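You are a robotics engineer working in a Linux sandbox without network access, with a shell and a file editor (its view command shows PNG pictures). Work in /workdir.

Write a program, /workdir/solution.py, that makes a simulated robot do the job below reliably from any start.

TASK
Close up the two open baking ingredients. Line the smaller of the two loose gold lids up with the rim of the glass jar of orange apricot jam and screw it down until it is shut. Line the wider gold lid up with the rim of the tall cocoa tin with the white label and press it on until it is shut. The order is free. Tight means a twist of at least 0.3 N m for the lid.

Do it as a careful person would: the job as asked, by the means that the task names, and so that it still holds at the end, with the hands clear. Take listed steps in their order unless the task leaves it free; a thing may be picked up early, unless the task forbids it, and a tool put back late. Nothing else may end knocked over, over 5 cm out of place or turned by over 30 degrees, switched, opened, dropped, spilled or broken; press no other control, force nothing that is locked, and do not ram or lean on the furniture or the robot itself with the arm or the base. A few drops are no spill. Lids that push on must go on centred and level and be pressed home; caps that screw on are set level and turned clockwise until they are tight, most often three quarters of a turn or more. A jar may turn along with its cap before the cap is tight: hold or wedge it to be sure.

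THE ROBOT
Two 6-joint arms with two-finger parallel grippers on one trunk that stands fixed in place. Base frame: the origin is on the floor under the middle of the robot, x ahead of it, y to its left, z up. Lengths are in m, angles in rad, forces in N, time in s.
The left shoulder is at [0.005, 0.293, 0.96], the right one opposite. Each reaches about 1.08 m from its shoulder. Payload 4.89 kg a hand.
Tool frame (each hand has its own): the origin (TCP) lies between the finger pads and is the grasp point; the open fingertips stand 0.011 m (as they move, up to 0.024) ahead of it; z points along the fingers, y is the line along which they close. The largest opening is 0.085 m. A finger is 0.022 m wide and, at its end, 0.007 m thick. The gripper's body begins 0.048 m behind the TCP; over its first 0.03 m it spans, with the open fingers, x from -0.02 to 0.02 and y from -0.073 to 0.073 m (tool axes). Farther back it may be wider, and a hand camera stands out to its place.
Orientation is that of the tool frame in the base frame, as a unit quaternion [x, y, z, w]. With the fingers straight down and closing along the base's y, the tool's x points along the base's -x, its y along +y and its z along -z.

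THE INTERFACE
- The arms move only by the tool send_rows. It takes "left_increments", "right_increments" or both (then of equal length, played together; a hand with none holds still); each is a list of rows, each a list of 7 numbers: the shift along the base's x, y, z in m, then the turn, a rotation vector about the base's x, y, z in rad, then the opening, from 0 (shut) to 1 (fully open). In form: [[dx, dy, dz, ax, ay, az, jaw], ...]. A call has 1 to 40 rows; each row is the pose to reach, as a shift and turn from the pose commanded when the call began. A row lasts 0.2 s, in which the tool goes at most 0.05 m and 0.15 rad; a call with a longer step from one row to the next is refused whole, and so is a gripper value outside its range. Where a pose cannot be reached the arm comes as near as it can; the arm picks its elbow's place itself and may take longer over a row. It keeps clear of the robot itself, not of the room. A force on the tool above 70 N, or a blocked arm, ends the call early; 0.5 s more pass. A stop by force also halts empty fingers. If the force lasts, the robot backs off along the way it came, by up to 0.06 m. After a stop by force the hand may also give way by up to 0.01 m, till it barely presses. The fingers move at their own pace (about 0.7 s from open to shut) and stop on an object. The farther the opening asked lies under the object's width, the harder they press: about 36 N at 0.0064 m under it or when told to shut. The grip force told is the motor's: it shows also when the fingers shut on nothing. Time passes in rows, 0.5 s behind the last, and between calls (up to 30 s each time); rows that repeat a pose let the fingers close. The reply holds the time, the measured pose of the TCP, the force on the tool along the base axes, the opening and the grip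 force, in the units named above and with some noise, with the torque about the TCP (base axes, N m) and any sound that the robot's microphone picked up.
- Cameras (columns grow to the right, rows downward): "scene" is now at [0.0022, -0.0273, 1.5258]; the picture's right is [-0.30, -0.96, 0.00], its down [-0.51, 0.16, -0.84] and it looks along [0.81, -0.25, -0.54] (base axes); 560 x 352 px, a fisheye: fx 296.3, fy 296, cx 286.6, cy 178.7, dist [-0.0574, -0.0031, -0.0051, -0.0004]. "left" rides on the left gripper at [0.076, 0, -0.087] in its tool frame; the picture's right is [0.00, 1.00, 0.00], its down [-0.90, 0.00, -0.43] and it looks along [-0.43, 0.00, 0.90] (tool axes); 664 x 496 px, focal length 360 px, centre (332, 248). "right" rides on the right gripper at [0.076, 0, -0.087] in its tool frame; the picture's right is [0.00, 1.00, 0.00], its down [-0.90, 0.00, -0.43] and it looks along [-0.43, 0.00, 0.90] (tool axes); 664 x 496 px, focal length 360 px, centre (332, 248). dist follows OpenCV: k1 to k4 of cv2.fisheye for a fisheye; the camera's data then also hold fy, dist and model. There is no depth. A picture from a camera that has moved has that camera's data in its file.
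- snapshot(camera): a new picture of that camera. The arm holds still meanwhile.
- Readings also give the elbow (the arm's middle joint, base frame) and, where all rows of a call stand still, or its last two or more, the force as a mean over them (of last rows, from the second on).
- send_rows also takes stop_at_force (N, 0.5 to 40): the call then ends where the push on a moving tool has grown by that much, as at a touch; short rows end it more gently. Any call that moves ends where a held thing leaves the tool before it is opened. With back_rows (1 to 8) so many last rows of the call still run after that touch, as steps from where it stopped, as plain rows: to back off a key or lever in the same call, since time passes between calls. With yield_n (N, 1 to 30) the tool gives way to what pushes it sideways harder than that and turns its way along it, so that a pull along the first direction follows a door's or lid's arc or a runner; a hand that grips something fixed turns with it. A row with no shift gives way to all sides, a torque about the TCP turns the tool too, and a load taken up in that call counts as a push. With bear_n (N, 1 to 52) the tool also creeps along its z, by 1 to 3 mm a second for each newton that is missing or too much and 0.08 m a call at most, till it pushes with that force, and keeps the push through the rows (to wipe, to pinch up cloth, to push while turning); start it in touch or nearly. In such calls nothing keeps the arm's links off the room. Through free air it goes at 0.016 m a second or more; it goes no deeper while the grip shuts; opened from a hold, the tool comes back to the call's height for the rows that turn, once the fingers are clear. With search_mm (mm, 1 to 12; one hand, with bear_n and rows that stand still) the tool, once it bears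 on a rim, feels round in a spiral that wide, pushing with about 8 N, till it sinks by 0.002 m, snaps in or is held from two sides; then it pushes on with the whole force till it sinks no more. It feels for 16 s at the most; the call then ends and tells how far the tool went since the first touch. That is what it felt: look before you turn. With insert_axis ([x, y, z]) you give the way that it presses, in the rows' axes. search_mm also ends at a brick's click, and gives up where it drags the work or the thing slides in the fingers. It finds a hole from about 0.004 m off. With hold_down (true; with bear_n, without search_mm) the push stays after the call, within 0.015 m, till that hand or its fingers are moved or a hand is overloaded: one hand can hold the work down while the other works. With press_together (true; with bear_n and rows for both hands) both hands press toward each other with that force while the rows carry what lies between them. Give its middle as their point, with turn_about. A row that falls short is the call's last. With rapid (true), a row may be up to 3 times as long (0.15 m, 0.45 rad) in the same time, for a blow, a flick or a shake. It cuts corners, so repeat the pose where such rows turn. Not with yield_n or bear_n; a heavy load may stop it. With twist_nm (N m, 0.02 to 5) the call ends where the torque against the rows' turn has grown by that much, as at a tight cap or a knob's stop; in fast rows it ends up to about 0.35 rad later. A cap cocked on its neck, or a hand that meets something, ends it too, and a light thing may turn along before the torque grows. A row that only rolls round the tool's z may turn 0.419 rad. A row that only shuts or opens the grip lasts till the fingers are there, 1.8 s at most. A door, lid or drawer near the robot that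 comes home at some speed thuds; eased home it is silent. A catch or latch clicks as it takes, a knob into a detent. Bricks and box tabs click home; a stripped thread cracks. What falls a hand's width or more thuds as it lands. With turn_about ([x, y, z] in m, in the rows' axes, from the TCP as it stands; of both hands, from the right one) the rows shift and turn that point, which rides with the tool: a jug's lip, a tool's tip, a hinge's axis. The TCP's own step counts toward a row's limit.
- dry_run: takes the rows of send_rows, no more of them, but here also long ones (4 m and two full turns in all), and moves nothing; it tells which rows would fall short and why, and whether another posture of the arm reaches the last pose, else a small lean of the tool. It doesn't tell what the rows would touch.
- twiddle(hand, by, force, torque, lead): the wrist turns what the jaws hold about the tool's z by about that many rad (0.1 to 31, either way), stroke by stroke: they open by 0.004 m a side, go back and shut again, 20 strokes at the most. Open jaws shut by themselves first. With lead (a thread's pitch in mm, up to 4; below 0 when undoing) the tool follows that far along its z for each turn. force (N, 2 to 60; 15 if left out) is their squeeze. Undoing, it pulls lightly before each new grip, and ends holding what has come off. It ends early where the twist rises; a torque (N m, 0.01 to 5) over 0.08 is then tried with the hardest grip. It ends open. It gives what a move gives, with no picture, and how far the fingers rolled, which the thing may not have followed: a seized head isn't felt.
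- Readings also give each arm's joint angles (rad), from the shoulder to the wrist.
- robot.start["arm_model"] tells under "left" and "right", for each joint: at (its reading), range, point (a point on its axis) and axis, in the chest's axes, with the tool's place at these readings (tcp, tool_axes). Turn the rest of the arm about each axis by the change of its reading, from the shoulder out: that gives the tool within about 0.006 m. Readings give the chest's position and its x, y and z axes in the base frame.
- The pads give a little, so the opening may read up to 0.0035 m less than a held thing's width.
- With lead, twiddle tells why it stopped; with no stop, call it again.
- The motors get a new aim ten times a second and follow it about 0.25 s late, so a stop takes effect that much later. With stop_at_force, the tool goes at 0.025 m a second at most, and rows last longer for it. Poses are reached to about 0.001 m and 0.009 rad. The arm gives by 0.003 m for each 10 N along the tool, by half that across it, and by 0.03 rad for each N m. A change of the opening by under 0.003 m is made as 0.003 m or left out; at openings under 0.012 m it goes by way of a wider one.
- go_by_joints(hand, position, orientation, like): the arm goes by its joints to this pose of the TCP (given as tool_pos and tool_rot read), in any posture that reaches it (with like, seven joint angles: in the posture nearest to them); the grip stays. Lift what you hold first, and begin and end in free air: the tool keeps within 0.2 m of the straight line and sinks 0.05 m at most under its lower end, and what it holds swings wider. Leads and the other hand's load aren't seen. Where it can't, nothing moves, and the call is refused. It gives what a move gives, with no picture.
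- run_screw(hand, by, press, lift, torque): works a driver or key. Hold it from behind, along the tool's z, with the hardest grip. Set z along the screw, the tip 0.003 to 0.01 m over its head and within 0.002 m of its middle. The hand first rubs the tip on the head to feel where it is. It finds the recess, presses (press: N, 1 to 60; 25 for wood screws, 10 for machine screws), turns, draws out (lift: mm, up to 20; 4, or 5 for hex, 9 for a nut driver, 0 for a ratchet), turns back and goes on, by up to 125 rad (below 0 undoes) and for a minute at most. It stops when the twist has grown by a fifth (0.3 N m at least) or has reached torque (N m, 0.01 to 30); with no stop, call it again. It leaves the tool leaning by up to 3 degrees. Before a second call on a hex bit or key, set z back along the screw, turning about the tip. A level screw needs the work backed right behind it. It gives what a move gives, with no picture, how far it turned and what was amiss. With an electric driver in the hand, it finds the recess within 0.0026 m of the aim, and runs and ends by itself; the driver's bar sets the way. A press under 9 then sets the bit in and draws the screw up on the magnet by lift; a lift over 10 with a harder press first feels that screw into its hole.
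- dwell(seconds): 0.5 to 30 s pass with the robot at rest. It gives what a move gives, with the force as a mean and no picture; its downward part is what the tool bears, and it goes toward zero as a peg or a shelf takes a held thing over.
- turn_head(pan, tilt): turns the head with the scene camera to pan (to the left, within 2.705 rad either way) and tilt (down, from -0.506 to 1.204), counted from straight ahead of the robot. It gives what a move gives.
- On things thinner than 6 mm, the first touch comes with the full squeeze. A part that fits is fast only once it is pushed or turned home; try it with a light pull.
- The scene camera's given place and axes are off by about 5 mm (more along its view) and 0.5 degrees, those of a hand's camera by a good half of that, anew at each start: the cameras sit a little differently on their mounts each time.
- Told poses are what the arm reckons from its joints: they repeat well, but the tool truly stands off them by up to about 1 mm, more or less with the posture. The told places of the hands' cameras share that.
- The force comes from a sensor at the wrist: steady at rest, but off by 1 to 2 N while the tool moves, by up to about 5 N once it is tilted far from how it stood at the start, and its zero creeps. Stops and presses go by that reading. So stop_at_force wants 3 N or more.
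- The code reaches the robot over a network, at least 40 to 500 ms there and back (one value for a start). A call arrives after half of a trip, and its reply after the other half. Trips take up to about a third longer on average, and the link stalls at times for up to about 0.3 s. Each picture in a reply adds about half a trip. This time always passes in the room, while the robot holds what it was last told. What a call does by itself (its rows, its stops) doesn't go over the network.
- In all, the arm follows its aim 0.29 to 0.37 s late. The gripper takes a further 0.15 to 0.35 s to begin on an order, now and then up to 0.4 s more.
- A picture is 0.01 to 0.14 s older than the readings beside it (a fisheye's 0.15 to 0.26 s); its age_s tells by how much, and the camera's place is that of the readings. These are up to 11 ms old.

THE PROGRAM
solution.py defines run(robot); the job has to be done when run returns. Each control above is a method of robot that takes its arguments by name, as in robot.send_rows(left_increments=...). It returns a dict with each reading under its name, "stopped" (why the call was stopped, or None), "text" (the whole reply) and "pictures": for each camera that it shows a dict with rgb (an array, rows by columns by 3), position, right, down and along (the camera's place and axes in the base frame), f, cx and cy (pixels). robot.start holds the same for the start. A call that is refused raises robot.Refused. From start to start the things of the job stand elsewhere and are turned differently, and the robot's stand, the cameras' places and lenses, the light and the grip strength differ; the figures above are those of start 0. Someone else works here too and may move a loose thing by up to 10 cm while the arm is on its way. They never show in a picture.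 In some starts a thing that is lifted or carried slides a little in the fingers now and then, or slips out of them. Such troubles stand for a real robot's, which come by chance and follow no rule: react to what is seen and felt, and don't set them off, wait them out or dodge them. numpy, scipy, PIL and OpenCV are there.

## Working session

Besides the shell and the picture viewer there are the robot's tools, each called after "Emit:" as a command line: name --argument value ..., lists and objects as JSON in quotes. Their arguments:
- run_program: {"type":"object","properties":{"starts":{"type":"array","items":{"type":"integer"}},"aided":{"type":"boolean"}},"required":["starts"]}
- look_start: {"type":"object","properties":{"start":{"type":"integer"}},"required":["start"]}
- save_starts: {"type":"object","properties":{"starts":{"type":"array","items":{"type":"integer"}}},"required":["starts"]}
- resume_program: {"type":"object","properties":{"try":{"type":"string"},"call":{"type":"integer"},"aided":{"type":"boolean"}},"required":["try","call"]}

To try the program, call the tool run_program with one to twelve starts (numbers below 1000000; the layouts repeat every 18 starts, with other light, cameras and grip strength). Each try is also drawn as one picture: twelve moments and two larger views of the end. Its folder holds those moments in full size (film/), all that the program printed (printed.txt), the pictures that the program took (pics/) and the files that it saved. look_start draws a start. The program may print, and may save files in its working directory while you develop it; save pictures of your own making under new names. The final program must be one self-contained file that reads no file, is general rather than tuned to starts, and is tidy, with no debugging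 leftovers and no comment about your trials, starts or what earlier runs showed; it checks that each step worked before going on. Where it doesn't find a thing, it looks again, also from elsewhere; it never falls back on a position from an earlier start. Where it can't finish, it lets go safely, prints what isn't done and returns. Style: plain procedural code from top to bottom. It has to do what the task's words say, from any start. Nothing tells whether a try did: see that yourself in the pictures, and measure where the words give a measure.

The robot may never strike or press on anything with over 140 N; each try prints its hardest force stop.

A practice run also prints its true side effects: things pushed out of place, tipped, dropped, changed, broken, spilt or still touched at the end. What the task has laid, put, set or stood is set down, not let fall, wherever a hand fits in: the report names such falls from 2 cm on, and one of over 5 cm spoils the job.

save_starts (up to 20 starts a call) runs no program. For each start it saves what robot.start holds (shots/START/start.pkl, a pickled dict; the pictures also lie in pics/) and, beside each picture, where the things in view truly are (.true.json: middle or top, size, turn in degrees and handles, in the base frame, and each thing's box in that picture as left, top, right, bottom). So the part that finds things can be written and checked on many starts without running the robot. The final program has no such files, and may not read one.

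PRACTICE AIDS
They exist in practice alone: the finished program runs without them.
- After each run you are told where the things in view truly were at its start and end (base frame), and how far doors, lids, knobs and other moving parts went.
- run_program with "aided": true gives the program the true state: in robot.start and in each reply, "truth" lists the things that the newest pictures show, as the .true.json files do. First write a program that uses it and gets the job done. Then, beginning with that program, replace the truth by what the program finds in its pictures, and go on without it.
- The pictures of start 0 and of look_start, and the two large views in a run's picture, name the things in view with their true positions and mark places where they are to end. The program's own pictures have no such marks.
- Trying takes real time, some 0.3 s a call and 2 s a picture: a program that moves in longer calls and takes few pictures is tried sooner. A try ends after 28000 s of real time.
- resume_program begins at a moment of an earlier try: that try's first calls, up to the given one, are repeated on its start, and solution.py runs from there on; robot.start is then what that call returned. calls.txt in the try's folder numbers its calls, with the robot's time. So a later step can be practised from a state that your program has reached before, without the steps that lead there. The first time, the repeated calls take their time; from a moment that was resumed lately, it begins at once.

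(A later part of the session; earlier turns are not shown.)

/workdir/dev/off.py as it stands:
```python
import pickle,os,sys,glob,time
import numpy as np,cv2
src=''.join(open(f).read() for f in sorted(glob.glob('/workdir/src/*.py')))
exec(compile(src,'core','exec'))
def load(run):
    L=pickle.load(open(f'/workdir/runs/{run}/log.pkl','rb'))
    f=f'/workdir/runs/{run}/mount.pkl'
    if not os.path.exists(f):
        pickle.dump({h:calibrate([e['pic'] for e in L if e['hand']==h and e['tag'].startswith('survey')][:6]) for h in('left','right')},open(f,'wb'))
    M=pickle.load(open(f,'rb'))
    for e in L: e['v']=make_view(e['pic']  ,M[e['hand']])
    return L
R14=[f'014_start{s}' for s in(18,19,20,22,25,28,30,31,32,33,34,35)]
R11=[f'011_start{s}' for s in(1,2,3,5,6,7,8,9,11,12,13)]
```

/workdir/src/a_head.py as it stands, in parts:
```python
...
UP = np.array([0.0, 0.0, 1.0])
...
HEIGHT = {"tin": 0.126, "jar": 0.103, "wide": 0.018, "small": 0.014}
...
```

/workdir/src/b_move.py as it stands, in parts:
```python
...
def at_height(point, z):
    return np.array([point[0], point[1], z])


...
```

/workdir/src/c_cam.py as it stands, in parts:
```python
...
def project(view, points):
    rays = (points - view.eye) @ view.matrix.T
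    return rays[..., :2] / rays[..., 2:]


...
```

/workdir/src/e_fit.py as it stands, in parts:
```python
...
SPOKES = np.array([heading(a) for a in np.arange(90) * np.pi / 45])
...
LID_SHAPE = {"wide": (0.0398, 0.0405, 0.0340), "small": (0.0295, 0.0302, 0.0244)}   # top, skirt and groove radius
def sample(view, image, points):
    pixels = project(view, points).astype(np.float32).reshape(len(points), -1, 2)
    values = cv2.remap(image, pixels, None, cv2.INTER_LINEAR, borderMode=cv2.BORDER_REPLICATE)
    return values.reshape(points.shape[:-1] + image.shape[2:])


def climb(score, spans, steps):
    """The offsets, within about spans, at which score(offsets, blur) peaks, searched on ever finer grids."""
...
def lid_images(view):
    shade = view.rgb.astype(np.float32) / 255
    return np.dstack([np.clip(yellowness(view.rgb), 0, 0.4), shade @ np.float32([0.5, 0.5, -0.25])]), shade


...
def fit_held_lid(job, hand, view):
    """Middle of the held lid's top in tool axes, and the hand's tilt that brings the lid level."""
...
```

View /workdir/dev/m.png

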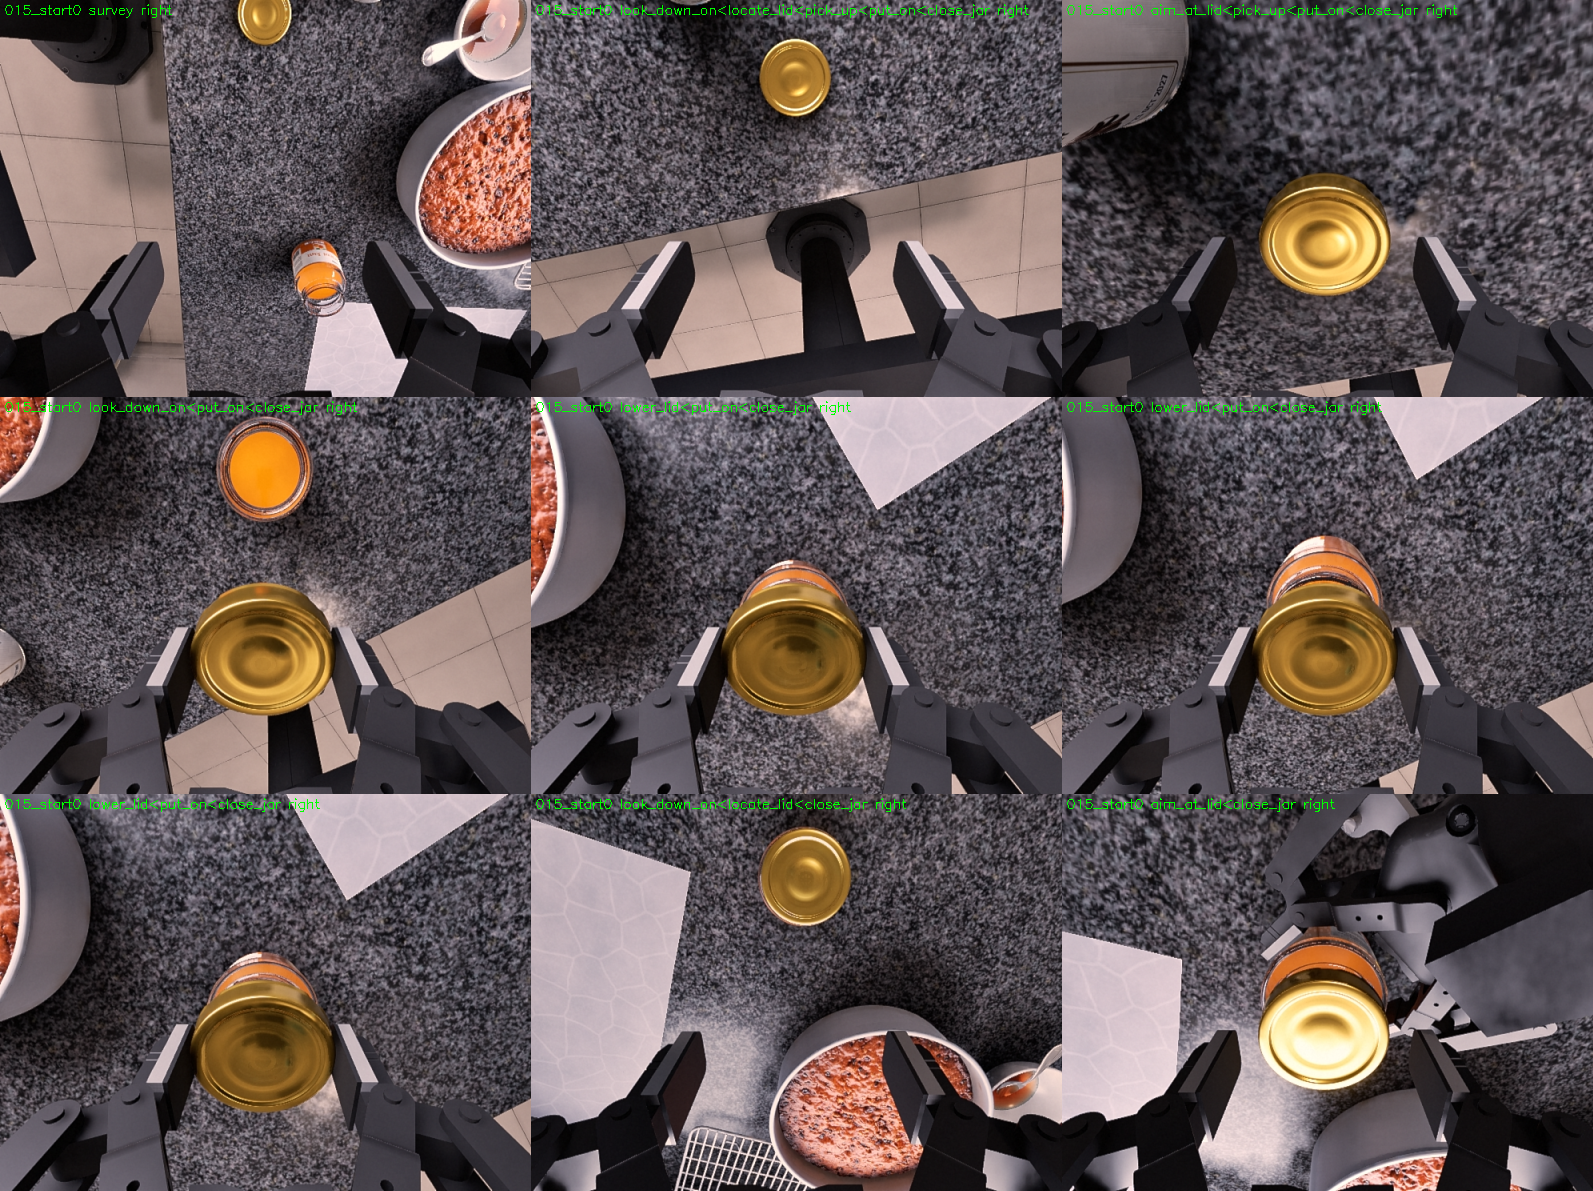

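```bash
cd /workdir; cat > dev/t10.py <<'EOF'
exec(open('/workdir/dev/off.py').read())
def draw(e,name,off,col,im,S):
    v=e['v']; pos=np.array(e['tcp']); rot=Rotation.from_quat(e['rot'])
    top=pos+rot.apply(off[:3]); F=(rot*Rotation.from_euler('Y',np.pi+off[3])).as_matrix()
    tr,sr,gr=LID_SHAPE[name]
    for r,h in((tr,0),(gr,0),(sr,HEIGHT[name])):
        p=project(v,top+(r*SPOKES-h*UP)@F.T)
        for q in p[::2]: cv2.circle(im,(int((q[0]+.5-200)*S),int((q[1]+.5-200)*S)),1,col,-1)
ims=[]
for run,idx in(('015_start0',31),('015_start0',34),('015_start1',None),('015_start10',None)):
    L=load(run)
    if idx is None:
        c=[k for k,e in enumerate(L) if e['tag'].startswith('look_down_on<put_on<close_jar')]
        if not c: continue
        idx=c[0]
    e=L[idx]; S=3
    im=cv2.resize(e['pic']['rgb'][200:420,200:470,::-1],None,fx=S,fy=S,interpolation=cv2.INTER_CUBIC).copy()
    pos=np.array(e['tcp']); rot=Rotation.from_quat(e['rot'])
    t=e['truth']['small']; print(run,idx,t, rot.inv().apply(np.array(t.get('middle',t.get('top')))-pos)*1e3)
    draw(e,'small',np.array([0,0,0.0055,0]),(0,255,0),im,S)
    job=SimpleNamespace(reply={e['hand']+'_tool_pos':e['tcp'],e['hand']+'_tool_rot':e['rot']},held={e['hand']:'small'})
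    o,ti=fit_held_lid(job,e['hand'],e['v'])
    draw(e,'small',np.r_[o,ti],(255,0,0),im,S)
    ims.append(im)
while len(ims)<4: ims.append(ims[0]*0)
cv2.imwrite('dev/m.png',np.vstack([np.hstack(ims[:2]),np.hstack(ims[2:])]))
EOF
python dev/t10.py
```

```text
Traceback (most recent call last):
  File "/workdir/dev/t10.py", line 19, in <module>
    t=e['truth']['small']; print(run,idx,t, rot.inv().apply(np.array(t.get('middle',t.get('top')))-pos)*1e3)
                                                            ~~~~~~~~~~~~~~~~~~~~~~~~~~~~~~~~~~~~~~^~~~
TypeError: unsupported operand type(s) for -: 'NoneType' and 'float'
```

View /workdir/dev/m.png

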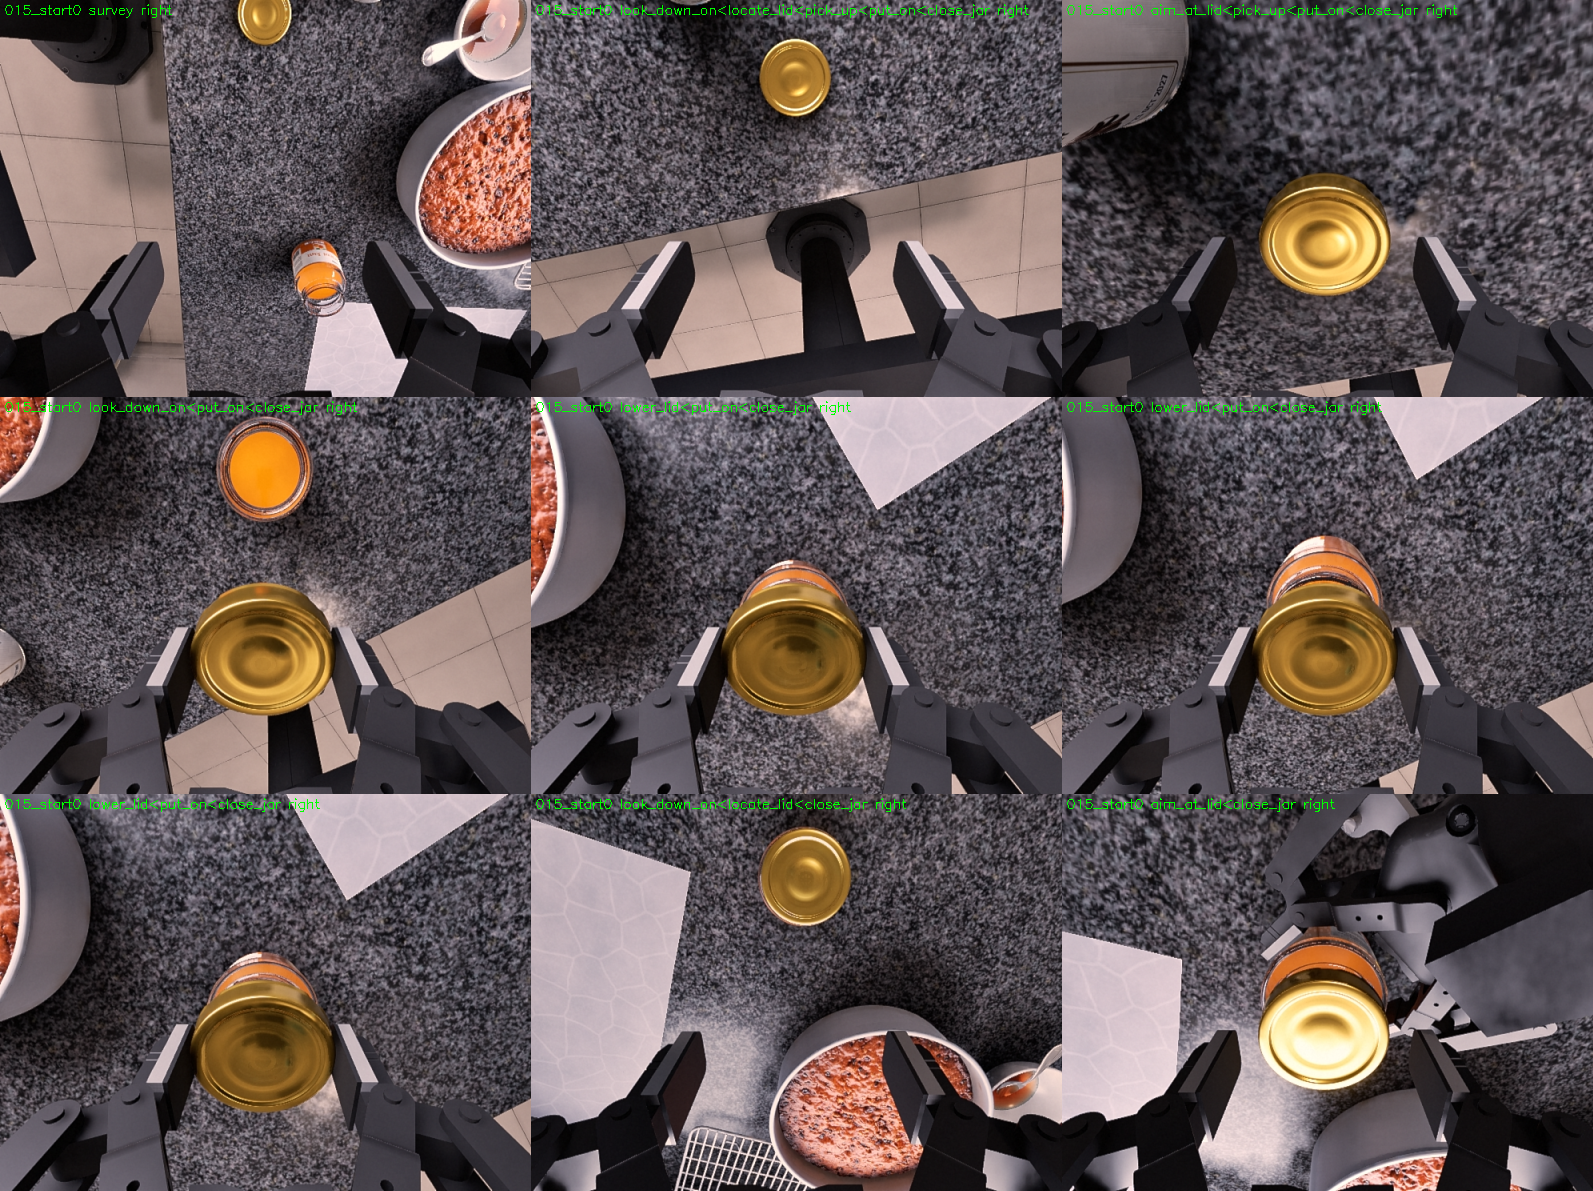

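```bash
cd /workdir; sed -i "s/print(run,idx,t, rot.inv.*$/print(run,idx,t,pos)/" dev/t10.py; python dev/t10.py
```

```text
015_start0 31 {'name': 'lid', 'centre': [0.712, -0.329, 1.099], 'size': [0.061, 0.061, 0.014], 'yaw': -107.0, 'tilt': 4, 'foot_top_z': [1.089, 1.109]} [ 0.711  -0.3295  1.1119]
. lid small [  -2.    -0.5   14.3 -285. ] [0.47 0.34 0.51]
015_start0 34 {'name': 'lid', 'centre': [0.776, -0.371, 1.033], 'size': [0.061, 0.061, 0.014], 'yaw': -107.0, 'tilt': 15, 'foot_top_z': [1.017, 1.049]} [ 0.7735 -0.3695  1.0455]
. lid small [   0.8    0.    11.  -165. ] [0.35 0.17 0.44]
015_start1 32 {'name': 'lid', 'centre': [0.576, -0.337, 1.099], 'size': [0.061, 0.061, 0.014], 'yaw': -125.0, 'tilt': 4, 'foot_top_z': [1.089, 1.108]} [ 0.5762 -0.338   1.1114]
. lid small [   1.     0.7    9.7 -280. ] [0.43 0.16 0.43]
```

View /workdir/dev/m.png

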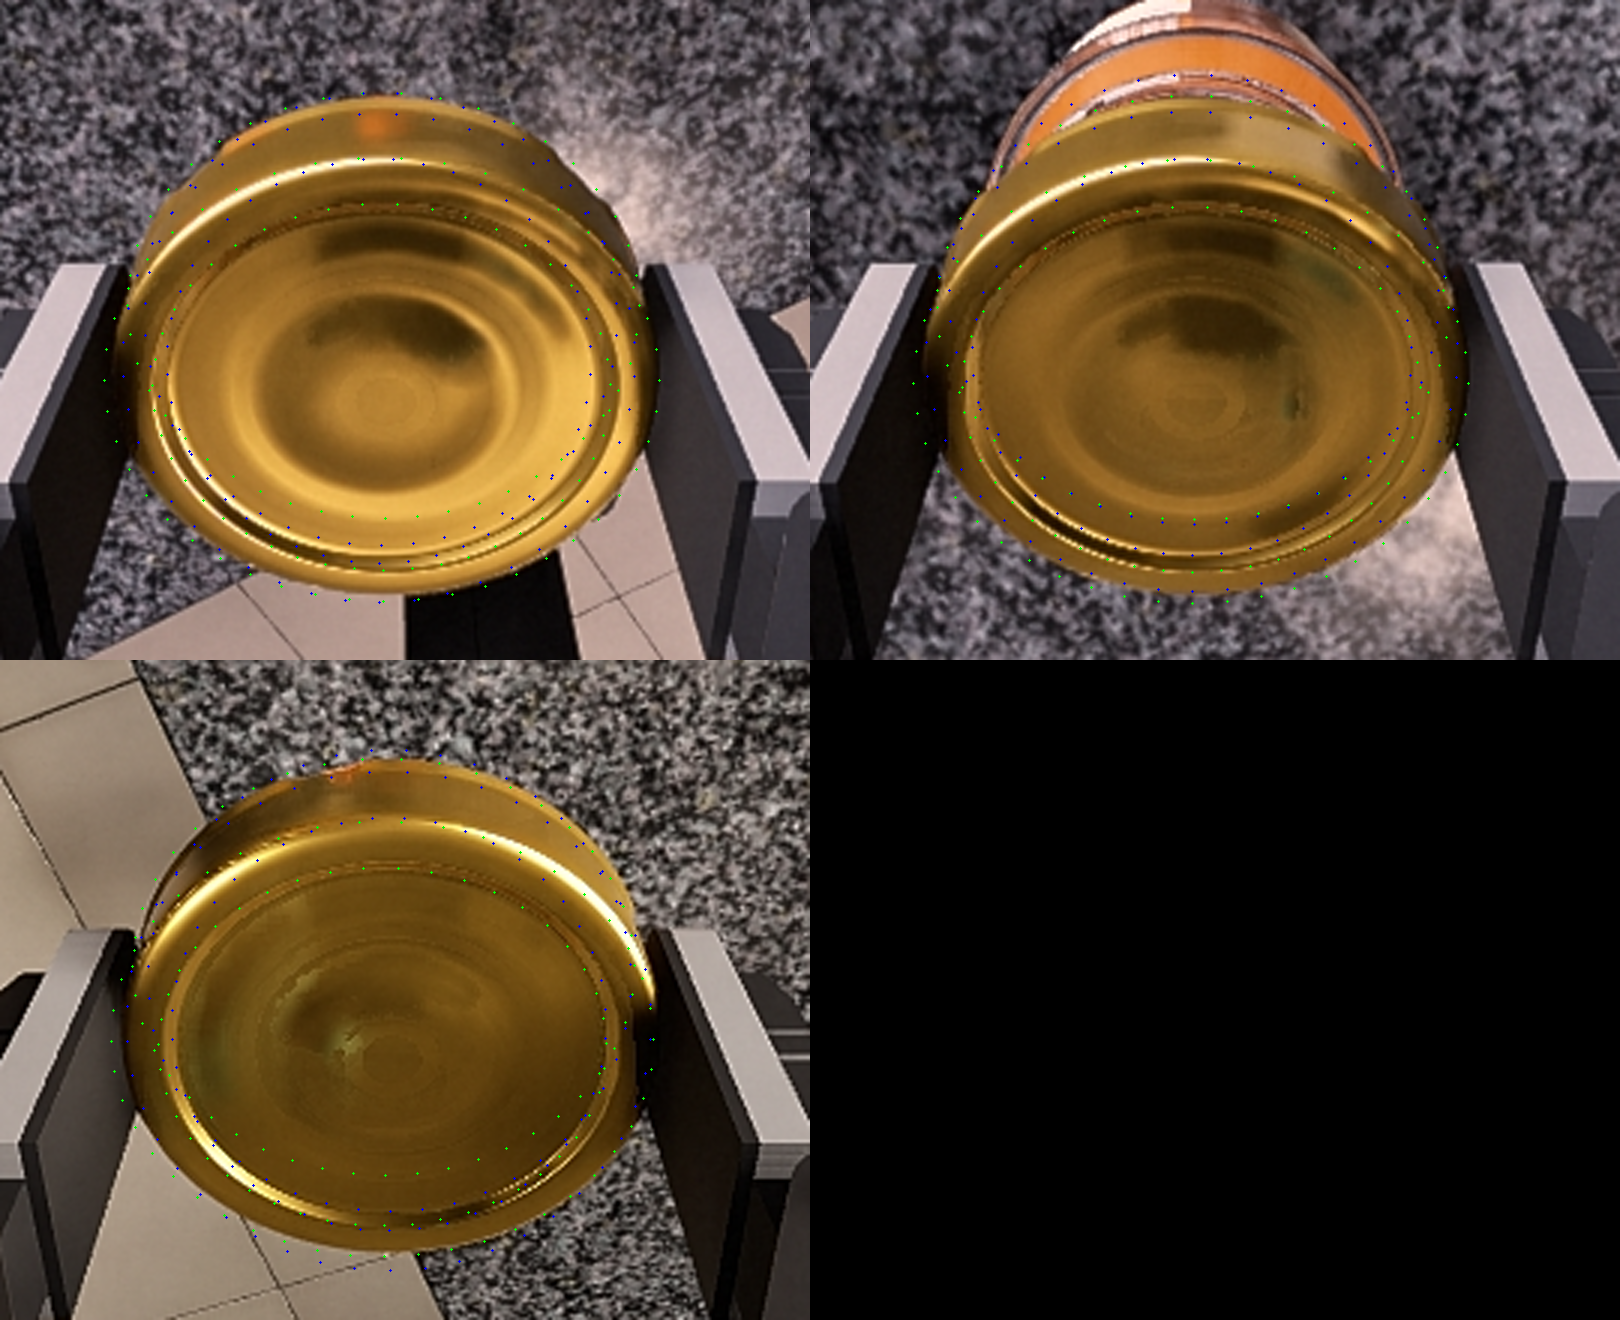

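```bash
cd /workdir; cat dev/t8.py; python - <<'EOF'
exec(open('/workdir/dev/off.py').read())
for r in (R11[0],R14[0]):
    L=load(r); print([(k,e['tag'],e['hand'][0]) for k,e in enumerate(L) if not e['tag'].startswith('survey')])
EOF
```

```text
exec(open('/workdir/dev/off.py').read())
def lid_images(view):
    rgb=view.rgb.astype(np.float32)/255
    return np.dstack([np.clip(yellowness(view.rgb),0,.4), rgb@np.float32([.5,.5,-K])]), rgb
def lid_score(view, name, images, tops, frames, blur):
    top_radius, skirt_radius, groove_radius = LID_SHAPE[name]
    gold, shade = images
    spokes = SPOKES @ frames.transpose(0, 2, 1)
    tops, axes = tops[:, None], frames[:, None, :, 2]
    facing = ((view.eye - tops) * spokes).sum(axis=2, keepdims=True) > skirt_radius
    outline = tops + np.where(facing, skirt_radius * spokes - HEIGHT[name] * axes, top_radius * spokes)
    edge = sample(view, gold, outline - blur * spokes) - sample(view, gold, outline + blur * spokes)
    edge=(edge/np.sqrt(np.abs(edge)+.02)).mean(axis=1)
    inner, groove, outer = (sample(view, shade, tops + (groove_radius + gap) * spokes) for gap in (-0.0017, 0, 0.0017))
    line = np.sqrt(np.sqrt(np.maximum(0,((groove - inner)*(groove - outer)).sum(axis=2))+1e-4)).mean(axis=1)
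    return edge[:,1]+edge[:,0]*W1*(blur/.001)**PW+WG*line, 0*line
DATA=[]
for run in R11:
    L=load(run)
    for n in('wide','small'): DATA.append((run,n,[[e for e in L if e['tag']==n+t][0] for t in('_high','_mid','_low','_gripped')]))
for K,W1,PW,WG in eval(sys.argv[1]):
  D={'wide':[],'small':[]}
  for run,n,G in DATA:
        c=at_height(G[2]['truth'][n]['centre'],0.9+HEIGHT[n])
        P=[fit_lying_lid(e['v'],n,c)[0] for e in G]; e=G[3]; rot=Rotation.from_quat(e['rot']); pos=np.array(e['tcp'])
        o,t,q=fit_held_lid(e['v'],n,pos,rot); ref=rot.inv().apply(P[3]-pos); z=rot.apply(UP); x=rot.apply([1,0,0])
        D[n].append(np.r_[rot.inv().apply(P[1]-P[0])[:2]*1e3,rot.inv().apply(P[2]-P[0])[:2]*1e3,ref[1]*1e3,(o-ref)*1e3,np.degrees(t+np.arcsin(x[2])),q])
  print(K,W1,PW,WG)
  for n in D: print('   ',n,'mean',np.mean(D[n],0).round(1),' sd',np.std(D[n],0).round(1))
if len(sys.argv)>2: print(np.round(D['wide'],2));print(np.round(D['small'],2))
[(8, 'wide_high', 'l'), (9, 'wide_mid', 'l'), (10, 'wide_low', 'l'), (11, 'wide_gripped', 'l'), (12, 'wide_lift1', 'l'), (13, 'wide_lift2', 'l'), (14, 'tin_beside', 'l'), (15, 'tin_hover', 'l'), (16, 'tin_touch', 'l'), (17, 'tin_done', 'l'), (18, 'small_high', 'r'), (19, 'small_mid', 'r'), (20, 'small_low', 'r'), (21, 'small_gripped', 'r'), (22, 'small_lift1', 'r'), (23, 'small_lift2', 'r'), (24, 'jar_beside', 'r'), (25, 'jar_hover', 'r'), (26, 'jar_touch', 'r'), (27, 'screw', 'r'), (28, 'screw', 'r'), (29, 'screw', 'r'), (30, 'jar_done', 'r')]
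[(12, 'over', 'r'), (13, 'over', 'r'), (14, 'over', 'r'), (15, 'over', 'r'), (16, 'over', 'r'), (17, 'over', 'r'), (18, 'over', 'l'), (19, 'over', 'l'), (20, 'over', 'l'), (21, 'over', 'l')]
```

```bash
cd /workdir; cat > dev/t11.py <<'EOF'
exec(open('/workdir/dev/off.py').read())
from scipy.optimize import minimize
def evid(view,images,shape,tops,frames,blur):
    R,rho,H,Rb,gr,gd=shape
    gold,shade=images
    spokes = SPOKES @ frames.transpose(0, 2, 1)
    tops, axes = tops[:, None], frames[:, None, :, 2]
    ring=tops+(R-rho)*spokes-rho*axes
    sight=view.eye-ring
    out,up=(sight*spokes).sum(2,keepdims=True),(sight*axes).sum(2,keepdims=True)
    normal=(up*spokes-out*axes)/np.hypot(out,up)
    outline=np.where(out>rho,tops+Rb*spokes-H*axes,ring+rho*normal)
    edge = sample(view, gold, outline - blur * normal) - sample(view, gold, outline + blur * normal)
    inner, groove, outer = (sample(view, shade, tops -gd*axes+ (gr + gap) * spokes) for gap in (-0.0017, 0, 0.0017))
    line = np.maximum(0, ((groove - inner) * (groove - outer)).sum(axis=2))
    return np.c_[(edge / np.sqrt(np.abs(edge) + 0.02)).mean(axis=1), ((line + 1e-4)**0.25).mean(axis=1)]
W=np.array([.5,1,1.5])
if __name__=='__main__':
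  for n in('small','wide'):
    D=[]
    for run in R11:
        L=load(run)
        for t in('_high','_mid','_low','_gripped'):
            e=[e for e in L if e['tag']==n+t][0]
            c=at_height(e['truth'][n]['centre'],0.9+HEIGHT[n]); D.append([e['v'],lid_images(e['v']),c,t])
    tr,sr,gr=LID_SHAPE[n]; shape=np.array([sr,0.002,HEIGHT[n],sr,gr,0.0])
    I=np.eye(3)[None]
    for it in range(4):
        for d in D:
            o,q=climb(lambda o,b:evid(d[0],d[1],shape,d[2]+np.c_[o,0*o[:,0]],np.tile(I,(len(o),1,1)),b)@W,(0.002,0.002),(0.0005,0.0005)); d[2]=d[2]+np.r_[o,0]
        f=lambda s:-np.mean([evid(d[0],d[1],s*1e-3,d[2][None],I,0.0004)@W for d in D])
        r=minimize(f,shape*1e3,method='Nelder-Mead',options=dict(initial_simplex=shape*1e3+np.r_[np.zeros((1,6)),np.eye(6)*0.5],xatol=0.02,fatol=1e-4,maxfev=500)); shape=r.x*1e-3
        print(n,r.x.round(2),-r.fun)
    P=np.array([d[2] for d in D]).reshape(-1,4,3); 
    print(np.round((P[:,2]-P[:,0])[:,:2].T*1e3,1))
EOF
python dev/t11.py
```

```text
small [ 2.955e+01  3.500e-01  1.396e+01  3.033e+01  2.419e+01 -1.000e-02] 1.3531573844057592
small [ 2.956e+01  2.600e-01  1.402e+01  3.027e+01  2.412e+01 -1.000e-02] 1.3876617462797598
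small [ 2.955e+01  2.000e-01  1.380e+01  3.032e+01  2.408e+01 -3.000e-02] 1.3930102697658269
small [29.52  0.13 13.37 30.45 24.05 -0.05] 1.395249329761348
[[ 0.4  0.   0.  -0.4  0.4  0.3 -0.  -0.1  0.8  0.3  0.4]
 [ 0.2  0.3  0.8  0.   0.3 -0.4  0.6  0.3 -0.1  0.2  0.5]]
wide [40.1   0.38 16.86 40.96 33.75 -0.21] 1.5981009525500915
wide [40.13  0.43 16.58 41.   33.73 -0.19] 1.6031923150135712
wide [40.15  0.44 16.53 41.01 33.74 -0.18] 1.6034394213929772
wide [40.16  0.46 16.48 41.02 33.74 -0.18] 1.6034418444403193
[[ 0.5  0.4  0.1 -0.3  0.6  0.7  0.1 -0.1 -0.4 -0.1 -0. ]
 [ 0.3 -0.3  0.1 -0.3  0.6  0.2  0.2  0.1  0.6 -0.3 -0.1]]
```

```bash
cd /workdir; cat > dev/t12.py <<'EOF'
__name__='x'
exec(open('/workdir/dev/t11.py').read())
SH={'small':np.array([29.55,.2,13.7,30.35,24.08,0])*1e-3,'wide':np.array([40.15,.44,16.5,41,33.74,-.18])*1e-3}
def fit4(e,n,z0=0):
    v=e['v']; im=lid_images(v); pos=np.array(e['tcp']); rot=Rotation.from_quat(e['rot'])
    poses=lambda o:(pos+rot.apply(o[:,:3]+[0,0,z0]),(rot*Rotation.from_euler('Y',np.pi+o[:,3:])).as_matrix())
    o,q=climb(lambda o,b:evid(v,im,SH[n],*poses(o),b)@W,(0.018, 0, 0.027, 0.56), (0.0015, 0.0005, 0.0015, 0.08))
    return o+[0,0,z0,0],q,evid(v,im,SH[n],*poses(o[None]),0.0004)[0]
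def fit2(e,n,z,t):
    v=e['v']; im=lid_images(v); pos=np.array(e['tcp']); rot=Rotation.from_quat(e['rot'])
    poses=lambda o:(pos+rot.apply((o+[0,0,z,t])[:,:3]),(rot*Rotation.from_euler('Y',np.pi+t+o[:,3:])).as_matrix())
    o,q=climb(lambda o,b:evid(v,im,SH[n],*poses(o),b)@W,(0.002, 0.001, 0.002, 0.04), (0.0005, 0.0005, 0.001, 0.02))
    return o+[0,0,z,t],q,evid(v,im,SH[n],*poses(o[None]),0.0004)[0]
def rep(run,e,n):
    rot=Rotation.from_quat(e['rot']); t=e['truth'][n]
    ref=rot.inv().apply(np.array(t['centre'])+HEIGHT[n]/2*UP-e['tcp'])
    tt=-np.arcsin(rot.apply([1,0,0])[2]) if t.get('tilt',0)==0 else 0
    o,q,ev=fit4(e,n); o2,q2,ev2=fit2(e,n,ref[2],tt)
    print(run,e['tag'][:14],'true',(ref*1e3).round(1),t.get('tilt'),'| free',(o*1e3).round(1),round(q,2),ev.round(2),'| local',(o2*1e3).round(1),round(q2,2),ev2.round(2))
np.set_printoptions(suppress=True)
if len(sys.argv)==1:
  for run in R11[:6]:
    L=load(run)
    for t in('small_gripped','jar_beside'): rep(run,[e for e in L if e['tag']==t][0],'small')
  for run in('015_start0','015_start1'):
    L=load(run)
    for e in [e for e in L if 'put_on<close_jar' in e['tag'] and e['tag'].startswith(('aim','look_down_on<put'))][:2]: rep(run,e,'small')
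EOF
python dev/t12.py
```

```text
011_start1 small_gripped true [-0.3  0.1  5.3] 0 | free [ -2.3  -0.1   4.4 -10. ] 1.42 [0.18 0.27 0.72] | local [-2.3 -0.1  4.4 -8. ] 1.42 [0.17 0.28 0.72]
011_start1 jar_beside true [-0.5  0.5  4.7] 0 | free [-2.6 -0.2  5.1 -5. ] 1.45 [0.25 0.31 0.69] | local [-2.7 -0.2  5.1 -4.6] 1.45 [0.25 0.31 0.69]
011_start2 small_gripped true [0.5 0.3 6. ] 0 | free [  0.2   0.8   6.5 -10. ] 1.19 [0.39 0.25 0.51] | local [ 0.2  0.8  6.4 -8.3] 1.19 [0.39 0.25 0.51]
011_start2 jar_beside true [0.4 0.3 5.5] 0 | free [0.3 0.7 6.3 0. ] 1.41 [0.31 0.3  0.66] | local [ 0.3  0.7  6.3 -1.8] 1.41 [0.31 0.3  0.66]
011_start3 small_gripped true [0.9 0.  5.4] 1 | free [ -0.4   0.9   4.2 -10. ] 1.09 [0.39 0.25 0.45] | local [ -0.4   1.1   4.7 -25. ] 1.1 [0.37 0.25 0.46]
011_start3 jar_beside true [ 0.5 -0.5  4.8] 1 | free [ 2.   0.1  1.5 25. ] 1.2 [0.26 0.17 0.61] | local [  0.2   1.1   4.9 -20. ] 1.53 [0.22 0.31 0.75]
011_start5 small_gripped true [ 0.3 -0.8  5.3] 0 | free [ 0.5  0.7  5.2 10. ] 1.51 [0.21 0.31 0.75] | local [ 0.5  0.7  5.2 10.1] 1.51 [0.21 0.31 0.75]
011_start5 jar_beside true [ 1.3 -1.1  5.2] 1 | free [  0.6   0.6   6.6 -20. ] 1.33 [0.25 0.27 0.64] | local [0.4 0.6 6.2 0. ] 1.33 [0.25 0.28 0.63]
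011_start6 small_gripped true [-0.1  1.   3.9] 1 | free [-1.1  0.6  3.8  5. ] 1.61 [0.28 0.32 0.79] | local [-1.2  0.7  3.9  3.8] 1.61 [0.28 0.32 0.79]
011_start6 jar_beside true [-0.6 -0.2  4.4] 1 | free [-1.5  0.5  4.4 10. ] 1.45 [0.23 0.23 0.75] | local [-1.6  0.5  4.5  8.8] 1.45 [0.24 0.23 0.75]
011_start7 small_gripped true [-0.2  0.3  5.2] 0 | free [  0.1  -0.1   5.1 -10. ] 1.48 [0.27 0.34 0.69] | local [  0.1  -0.1   5.1 -10.2] 1.48 [0.27 0.33 0.69]
011_start7 jar_beside true [-0.8  1.   5.2] 0 | free [-0.3  0.8  4.5 -5. ] 1.51 [0.27 0.31 0.73] | local [-0.4  0.9  4.6 -6.6] 1.52 [0.28 0.31 0.73]
015_start0 aim_at_lid<pic true [-0.4 -0.5 19.5] 0 | free [-1.3  0.3 21.2  0. ] 1.56 [0.45 0.35 0.68] | local [-1.3  0.3 21.2  1.5] 1.56 [0.45 0.35 0.68]
015_start0 look_down_on<p true [ 0.2 -1.   5.9] 4 | free [  -1.2   -0.4   13.5 -300. ] 1.06 [0.22 0.22 0.5 ] | local [-1.8  0.6  9.1 12.5] 1.17 [0.28 0.24 0.54]
015_start1 aim_at_lid<pic true [ 0.7 -1.6 18.9] 0 | free [-0.5 -0.7 19.3 15. ] 1.28 [0.36 0.33 0.53] | local [-0.5 -0.7 19.4 13.7] 1.28 [0.36 0.34 0.53]
015_start1 look_down_on<p true [ 0.5 -0.5  5.4] 4 | free [   3.5    0.3    6.2 -155. ] 0.84 [0.16 0.08 0.46] | local [ -0.6   1.    7.4 -46.2] 0.93 [0.37 0.1  0.44]
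```

```bash
cd /workdir; python - <<'EOF'
exec(open('/workdir/dev/off.py').read())
np.set_printoptions(suppress=True)
for run in R11:
    L=load(run)
    for n,vv in(('wide','tin'),('small','jar')):
        out=[]
        for t in(n+'_gripped',n+'_lift1',n+'_lift2',vv+'_beside',vv+'_hover'):
            es=[e for e in L if e['tag']==t]
            if not es: continue
            e=es[0]; tr=e['truth'][n]; rot=Rotation.from_quat(e['rot'])
            out.append(np.r_[(rot.inv().apply(np.array(tr['centre'])-e['tcp'])*1e3).round()[[0,2]],tr.get('tilt',0),e['width']*1e3].round(1))
        if len(out) and np.ptp(np.array(out)[:,:3],axis=0).max()>2: print(run,n,*out)
EOF
```

```text
011_start5 wide [ 0.  17.   0.  81.7] [-0.  17.   0.  81.7] [-0.  18.   0.  80.6] [ 32.  167.  180.   19.4]
011_start8 small [-1.  12.   1.  60.5] [-1.  12.   1.  60.5] [-0.  12.   1.  60.5] [-1.   2.   1.  59.9] [ 0.  -8.   2.  59.6]
011_start11 small [ 0.  12.   0.  60.5] [ 0.   7.   0.  59.9] [ 1.   7.   0.  59.9] [ 1.   8.   0.  59.9] [ 0.   7.   0.  59.9]
011_start12 wide [ 1.  19.   0.  82.1] [ 1.  19.   0.  82.1] [ 1. 19.  0. 81.] [ 1. 19.  0. 81.] [ 10.  131.   65.   43.3]
011_start12 small [-2.  12.   0.  59.9] [-1.  11.   0.  59.9] [-2.  12.   0.  59.9] [-1.   7.   1.  59.9] [-2.   7.   0.  59.9]
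```

```bash
cd /workdir; grep -rh "the comm" runs/*/printed.txt runs/*/calls.txt runs/*/*.txt 2>/dev/null | cut -c1-420 | sed 's/[0-9]\+/N/g' | sort | uniq -c | sort -rn | head -12; ls runs/015_start0; head -c 600 runs/015_start0/calls.txt
```

```text
      3 setback: the right hand was stopped: stopped in row N (right hand): the held thing left the tool; the commanded pose is now the measured one
      2 touch t N.N [N.N, N.N, N.N] [N.N, N.N, N.N, -N.N] F [N.N, N.N, N.N] M [-N.N, N.N, -N.N] w N.N N.N ["stopped in row N (left hand): the force on the tool changed by as much as was asked; the commanded pose now lies on the row's line, as far along as the tool got"]
      2 touch t N.N [N.N, N.N, N.N] [N.N, N.N, -N.N, -N.N] F [-N.N, N.N, N.N] M [N.N, -N.N, N.N] w N.N N.N ["stopped in row N (left hand): the force on the tool changed by as much as was asked; the commanded pose now lies on the row's line, as far along as the tool got"]
      2 touch t N.N [N.N, -N.N, N.N] [N.N, N.N, N.N, N.N] F [-N.N, -N.N, N.N] M [N.N, N.N, N.N] w N.N N.N ["stopped in row N (right hand): the force on the tool changed by as much as was asked; the commanded pose now lies on the row's line, as far along as the tool got"]
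      2 start t N.N [N.N, -N.N, N.N] [N.N, N.N, N.N, N.N] F [-N.N, -N.N, N.N] M [N.N, N.N, N.N] w N.N N.N ["stopped in row N (right hand): the force on the tool changed by as much as was asked; the commanded pose now lies on the row's line, as far along as the tool got"]
      2 run t N.N [N.N, -N.N, N.N] F [N.N, N.N, N.N] M [-N.N, N.N, -N.N] w N.N N.N ['stopped in row N (right hand): the torque grew by the amount asked; the commanded pose is']
      2 run t N.N [N.N, -N.N, N.N] F [N.N, -N.N, N.N] M [N.N, N.N, -N.N] w N.N N.N ['stopped in row N (right hand): the torque grew by the amount asked; the commanded pose is ']
      2 down t N.N [N.N, N.N, N.N] [N.N, N.N, N.N, N.N] F [-N.N, N.N, N.N] M [-N.N, N.N, N.N] w N.N N.N stopped in row N (left hand): the force on the tool changed by as much as was asked; the commanded pose now lies on the row's line, as far along as the tool got ["left joints allow a turn about the tool's z of: [N.N, -N.N]", "stopped in row N (left hand): the force on the tool changed by as much as was ask
      2 down t N.N [N.N, N.N, N.N] [N.N, N.N, N.N, N.N] F [-N.N, -N.N, N.N] M [-N.N, N.N, N.N] w N.N N.N ["stopped in row N (left hand): the force on the tool changed by as much as was asked; the commanded pose now lies on the row's line, as far along as the tool got"]
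      2 down t N.N [N.N, -N.N, N.N] [-N.N, N.N, N.N, N.N] F [N.N, N.N, N.N] M [-N.N, N.N, N.N] w N.N N.N ["stopped in row N (right hand): the force on the tool changed by as much as was asked; the commanded pose now lies on the row's line, as far along as the tool got"]
      2 None t N.N [N.N, -N.N, N.N] F [N.N, N.N, -N.N] M [-N.N, N.N, -N.N] w N.N N.N ['stopped in row N (right hand): the held thing left the tool; the commanded pose is now the']
      1 grip t N.N [N.N, -N.N, N.N] F [-N.N, N.N, N.N] M [-N.N, N.N, N.N] w N.N N.N ['stopped in row N (right hand): the held thing left the tool; the commanded pose is now the']
calls.txt
film
film.png
log.pkl
log.txt
mount.pkl
pics
printed.txt
solution.py
1 1.9 s send_rows
2 5.5 s send_rows
3 5.7 s snapshot
4 9.4 s send_rows
5 9.5 s snapshot
6 13.2 s send_rows
7 13.4 s snapshot
8 15.7 s send_rows
9 15.8 s snapshot
10 19.5 s send_rows
11 19.7 s snapshot
12 23.4 s send_rows
13 23.5 s snapshot
14 29.6 s send_rows
15 33.1 s send_rows
16 33.3 s snapshot
17 37.0 s send_rows
18 37.1 s snapshot
19 40.8 s send_rows
20 41.0 s snapshot
21 43.4 s send_rows
22 43.6 s snapshot
23 47.3 s send_rows
24 47.5 s snapshot
25 51.1 s send_rows
26 51.3 s snapshot
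27 60.2 s send_rows
28 64.4 s send_rows
29 64.6 s snapshot
30 66.2 s send_rows
31 72.9 s send_rows
32 74.1
```

```bash
cd /workdir; cat > solution.py <<'EOF'
import numpy as np
def run(robot):
    r=robot.start; h='right'
    p=np.array(r[h+'_tool_pos']); cmd=p.copy()
    def mv(t,n=1):
        nonlocal cmd
        rows=[[*((t-cmd)*k/n).tolist(),0,0,0,1] for k in list(range(1,n+1))+[n]]
        r=robot.send_rows(right_increments=rows); cmd=t.copy()
        return (np.array(r[h+'_tool_pos'])-cmd)*1e3, r
    T=np.array([0.75,-0.25,1.12]); print(mv(T,10)[0].round(1))
    for ax in (0,1):
        out=[]
        for s in [1]*8+[-1]*8:
            e,r=mv(cmd+np.eye(3)[ax]*0.0003*s); out.append(e.round(1))
        print('axis',ax); print(np.array(out).T)
    out=[]
    for s in [-1]*10+[1]*6:
        e,r=mv(cmd+np.array([0,0,0.003*s]),2); out.append(e.round(1))
    print(np.array(out).T)
    out=[]
    for k in range(5):
        e,r=mv(cmd); out.append(e.round(1))
    print(np.array(out).T)
EOF
echo ok
```

```text
ok
```

Emit:
run_program --starts '[0]' --aided true

```text
start 0: the program ran to its end; ended at 68 s after 54 calls; force stops 0; side effects: none; picture: runs/016_start0/film.png
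truly, at the start (base frame, m): apricot jam jar middle [0.775, -0.369, 0.951], turned 165.0 degrees; cocoa tin middle [0.78, 0.02, 0.963], turned -90.0 degrees; lid middle [0.68, 0.13, 0.909], turned -90.0 degrees; lid middle [0.67, -0.04, 0.907], turned -90.0 degrees
truly, at the end (base frame, m): apricot jam jar middle [0.775, -0.369, 0.951], turned 165.0 degrees; cocoa tin middle [0.78, 0.02, 0.963], turned -90.0 degrees; teaspoon middle [0.884, -0.049, 0.942], turned 23.0 degrees; lid middle [0.67, -0.04, 0.907], turned -90.0 degrees; fruit cake middle [0.986, -0.2, 0.93]; cake tin middle [0.985, -0.2, 0.937], turned -90.0 degrees; small bowl middle [0.922, -0.033, 0.925], turned -90.0 degrees; lid middle [0.68, 0.13, 0.909], turned -90.0 degrees; pastry brush middle [0.912, 0.105, 0.906], turned 4.0 degrees
[-0.1  0.4 -0.2]
axis 0
[[-0.4 -0.7  0.  -0.3 -0.6  0.3  0.  -0.3  0.   0.3  0.6 -0.2  0.   0.3
  -0.3  0. ]
 [ 0.3  0.3 -0.1 -0.1 -0.1  0.9  0.8  0.8  0.8  0.9  0.8  0.1  0.1  0.1
   0.3  0.3]
 [-0.2 -0.2  0.1  0.1  0.1  0.   0.1  0.1  0.1  0.1  0.1  0.   0.   0.
   0.1  0.1]]
axis 1
[[ 0.   0.2  0.2  0.2  0.2 -0.4 -0.3 -0.3 -0.3 -0.3 -0.3  0.3  0.3  0.3
  -0.2 -0.2]
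 [ 0.   0.7  0.3  0.  -0.3  0.7  0.3  0.   0.3  0.6  1.  -0.1  0.2  0.5
  -0.1  0.2]
 [ 0.1  0.1  0.   0.   0.   0.   0.  -0.1  0.   0.   0.   0.1  0.1  0.1
   0.2  0.2]]
[[-0.2  0.   0.  -0.1 -0.3 -0.4  0.  -0.1 -0.4 -0.3 -0.5 -0.2 -0.4 -0.3
  -0.3  0. ]
 [ 0.2  0.3  0.1  0.2  0.2  0.2  0.3  0.3  0.2  0.1  0.1  0.1  0.3  0.2
   0.   0.1]
 [ 0.1 -0.  -0.  -0.3 -0.3 -0.3 -0.3 -0.  -0.1 -0.3 -0.   0.1  0.1 -0.
  -0.1  0.1]]
[[-0.1 -0.1  0.   0.   0. ]
 [ 0.1  0.1  0.1  0.1  0.1]
 [ 0.1  0.1  0.1  0.1  0.1]]
```

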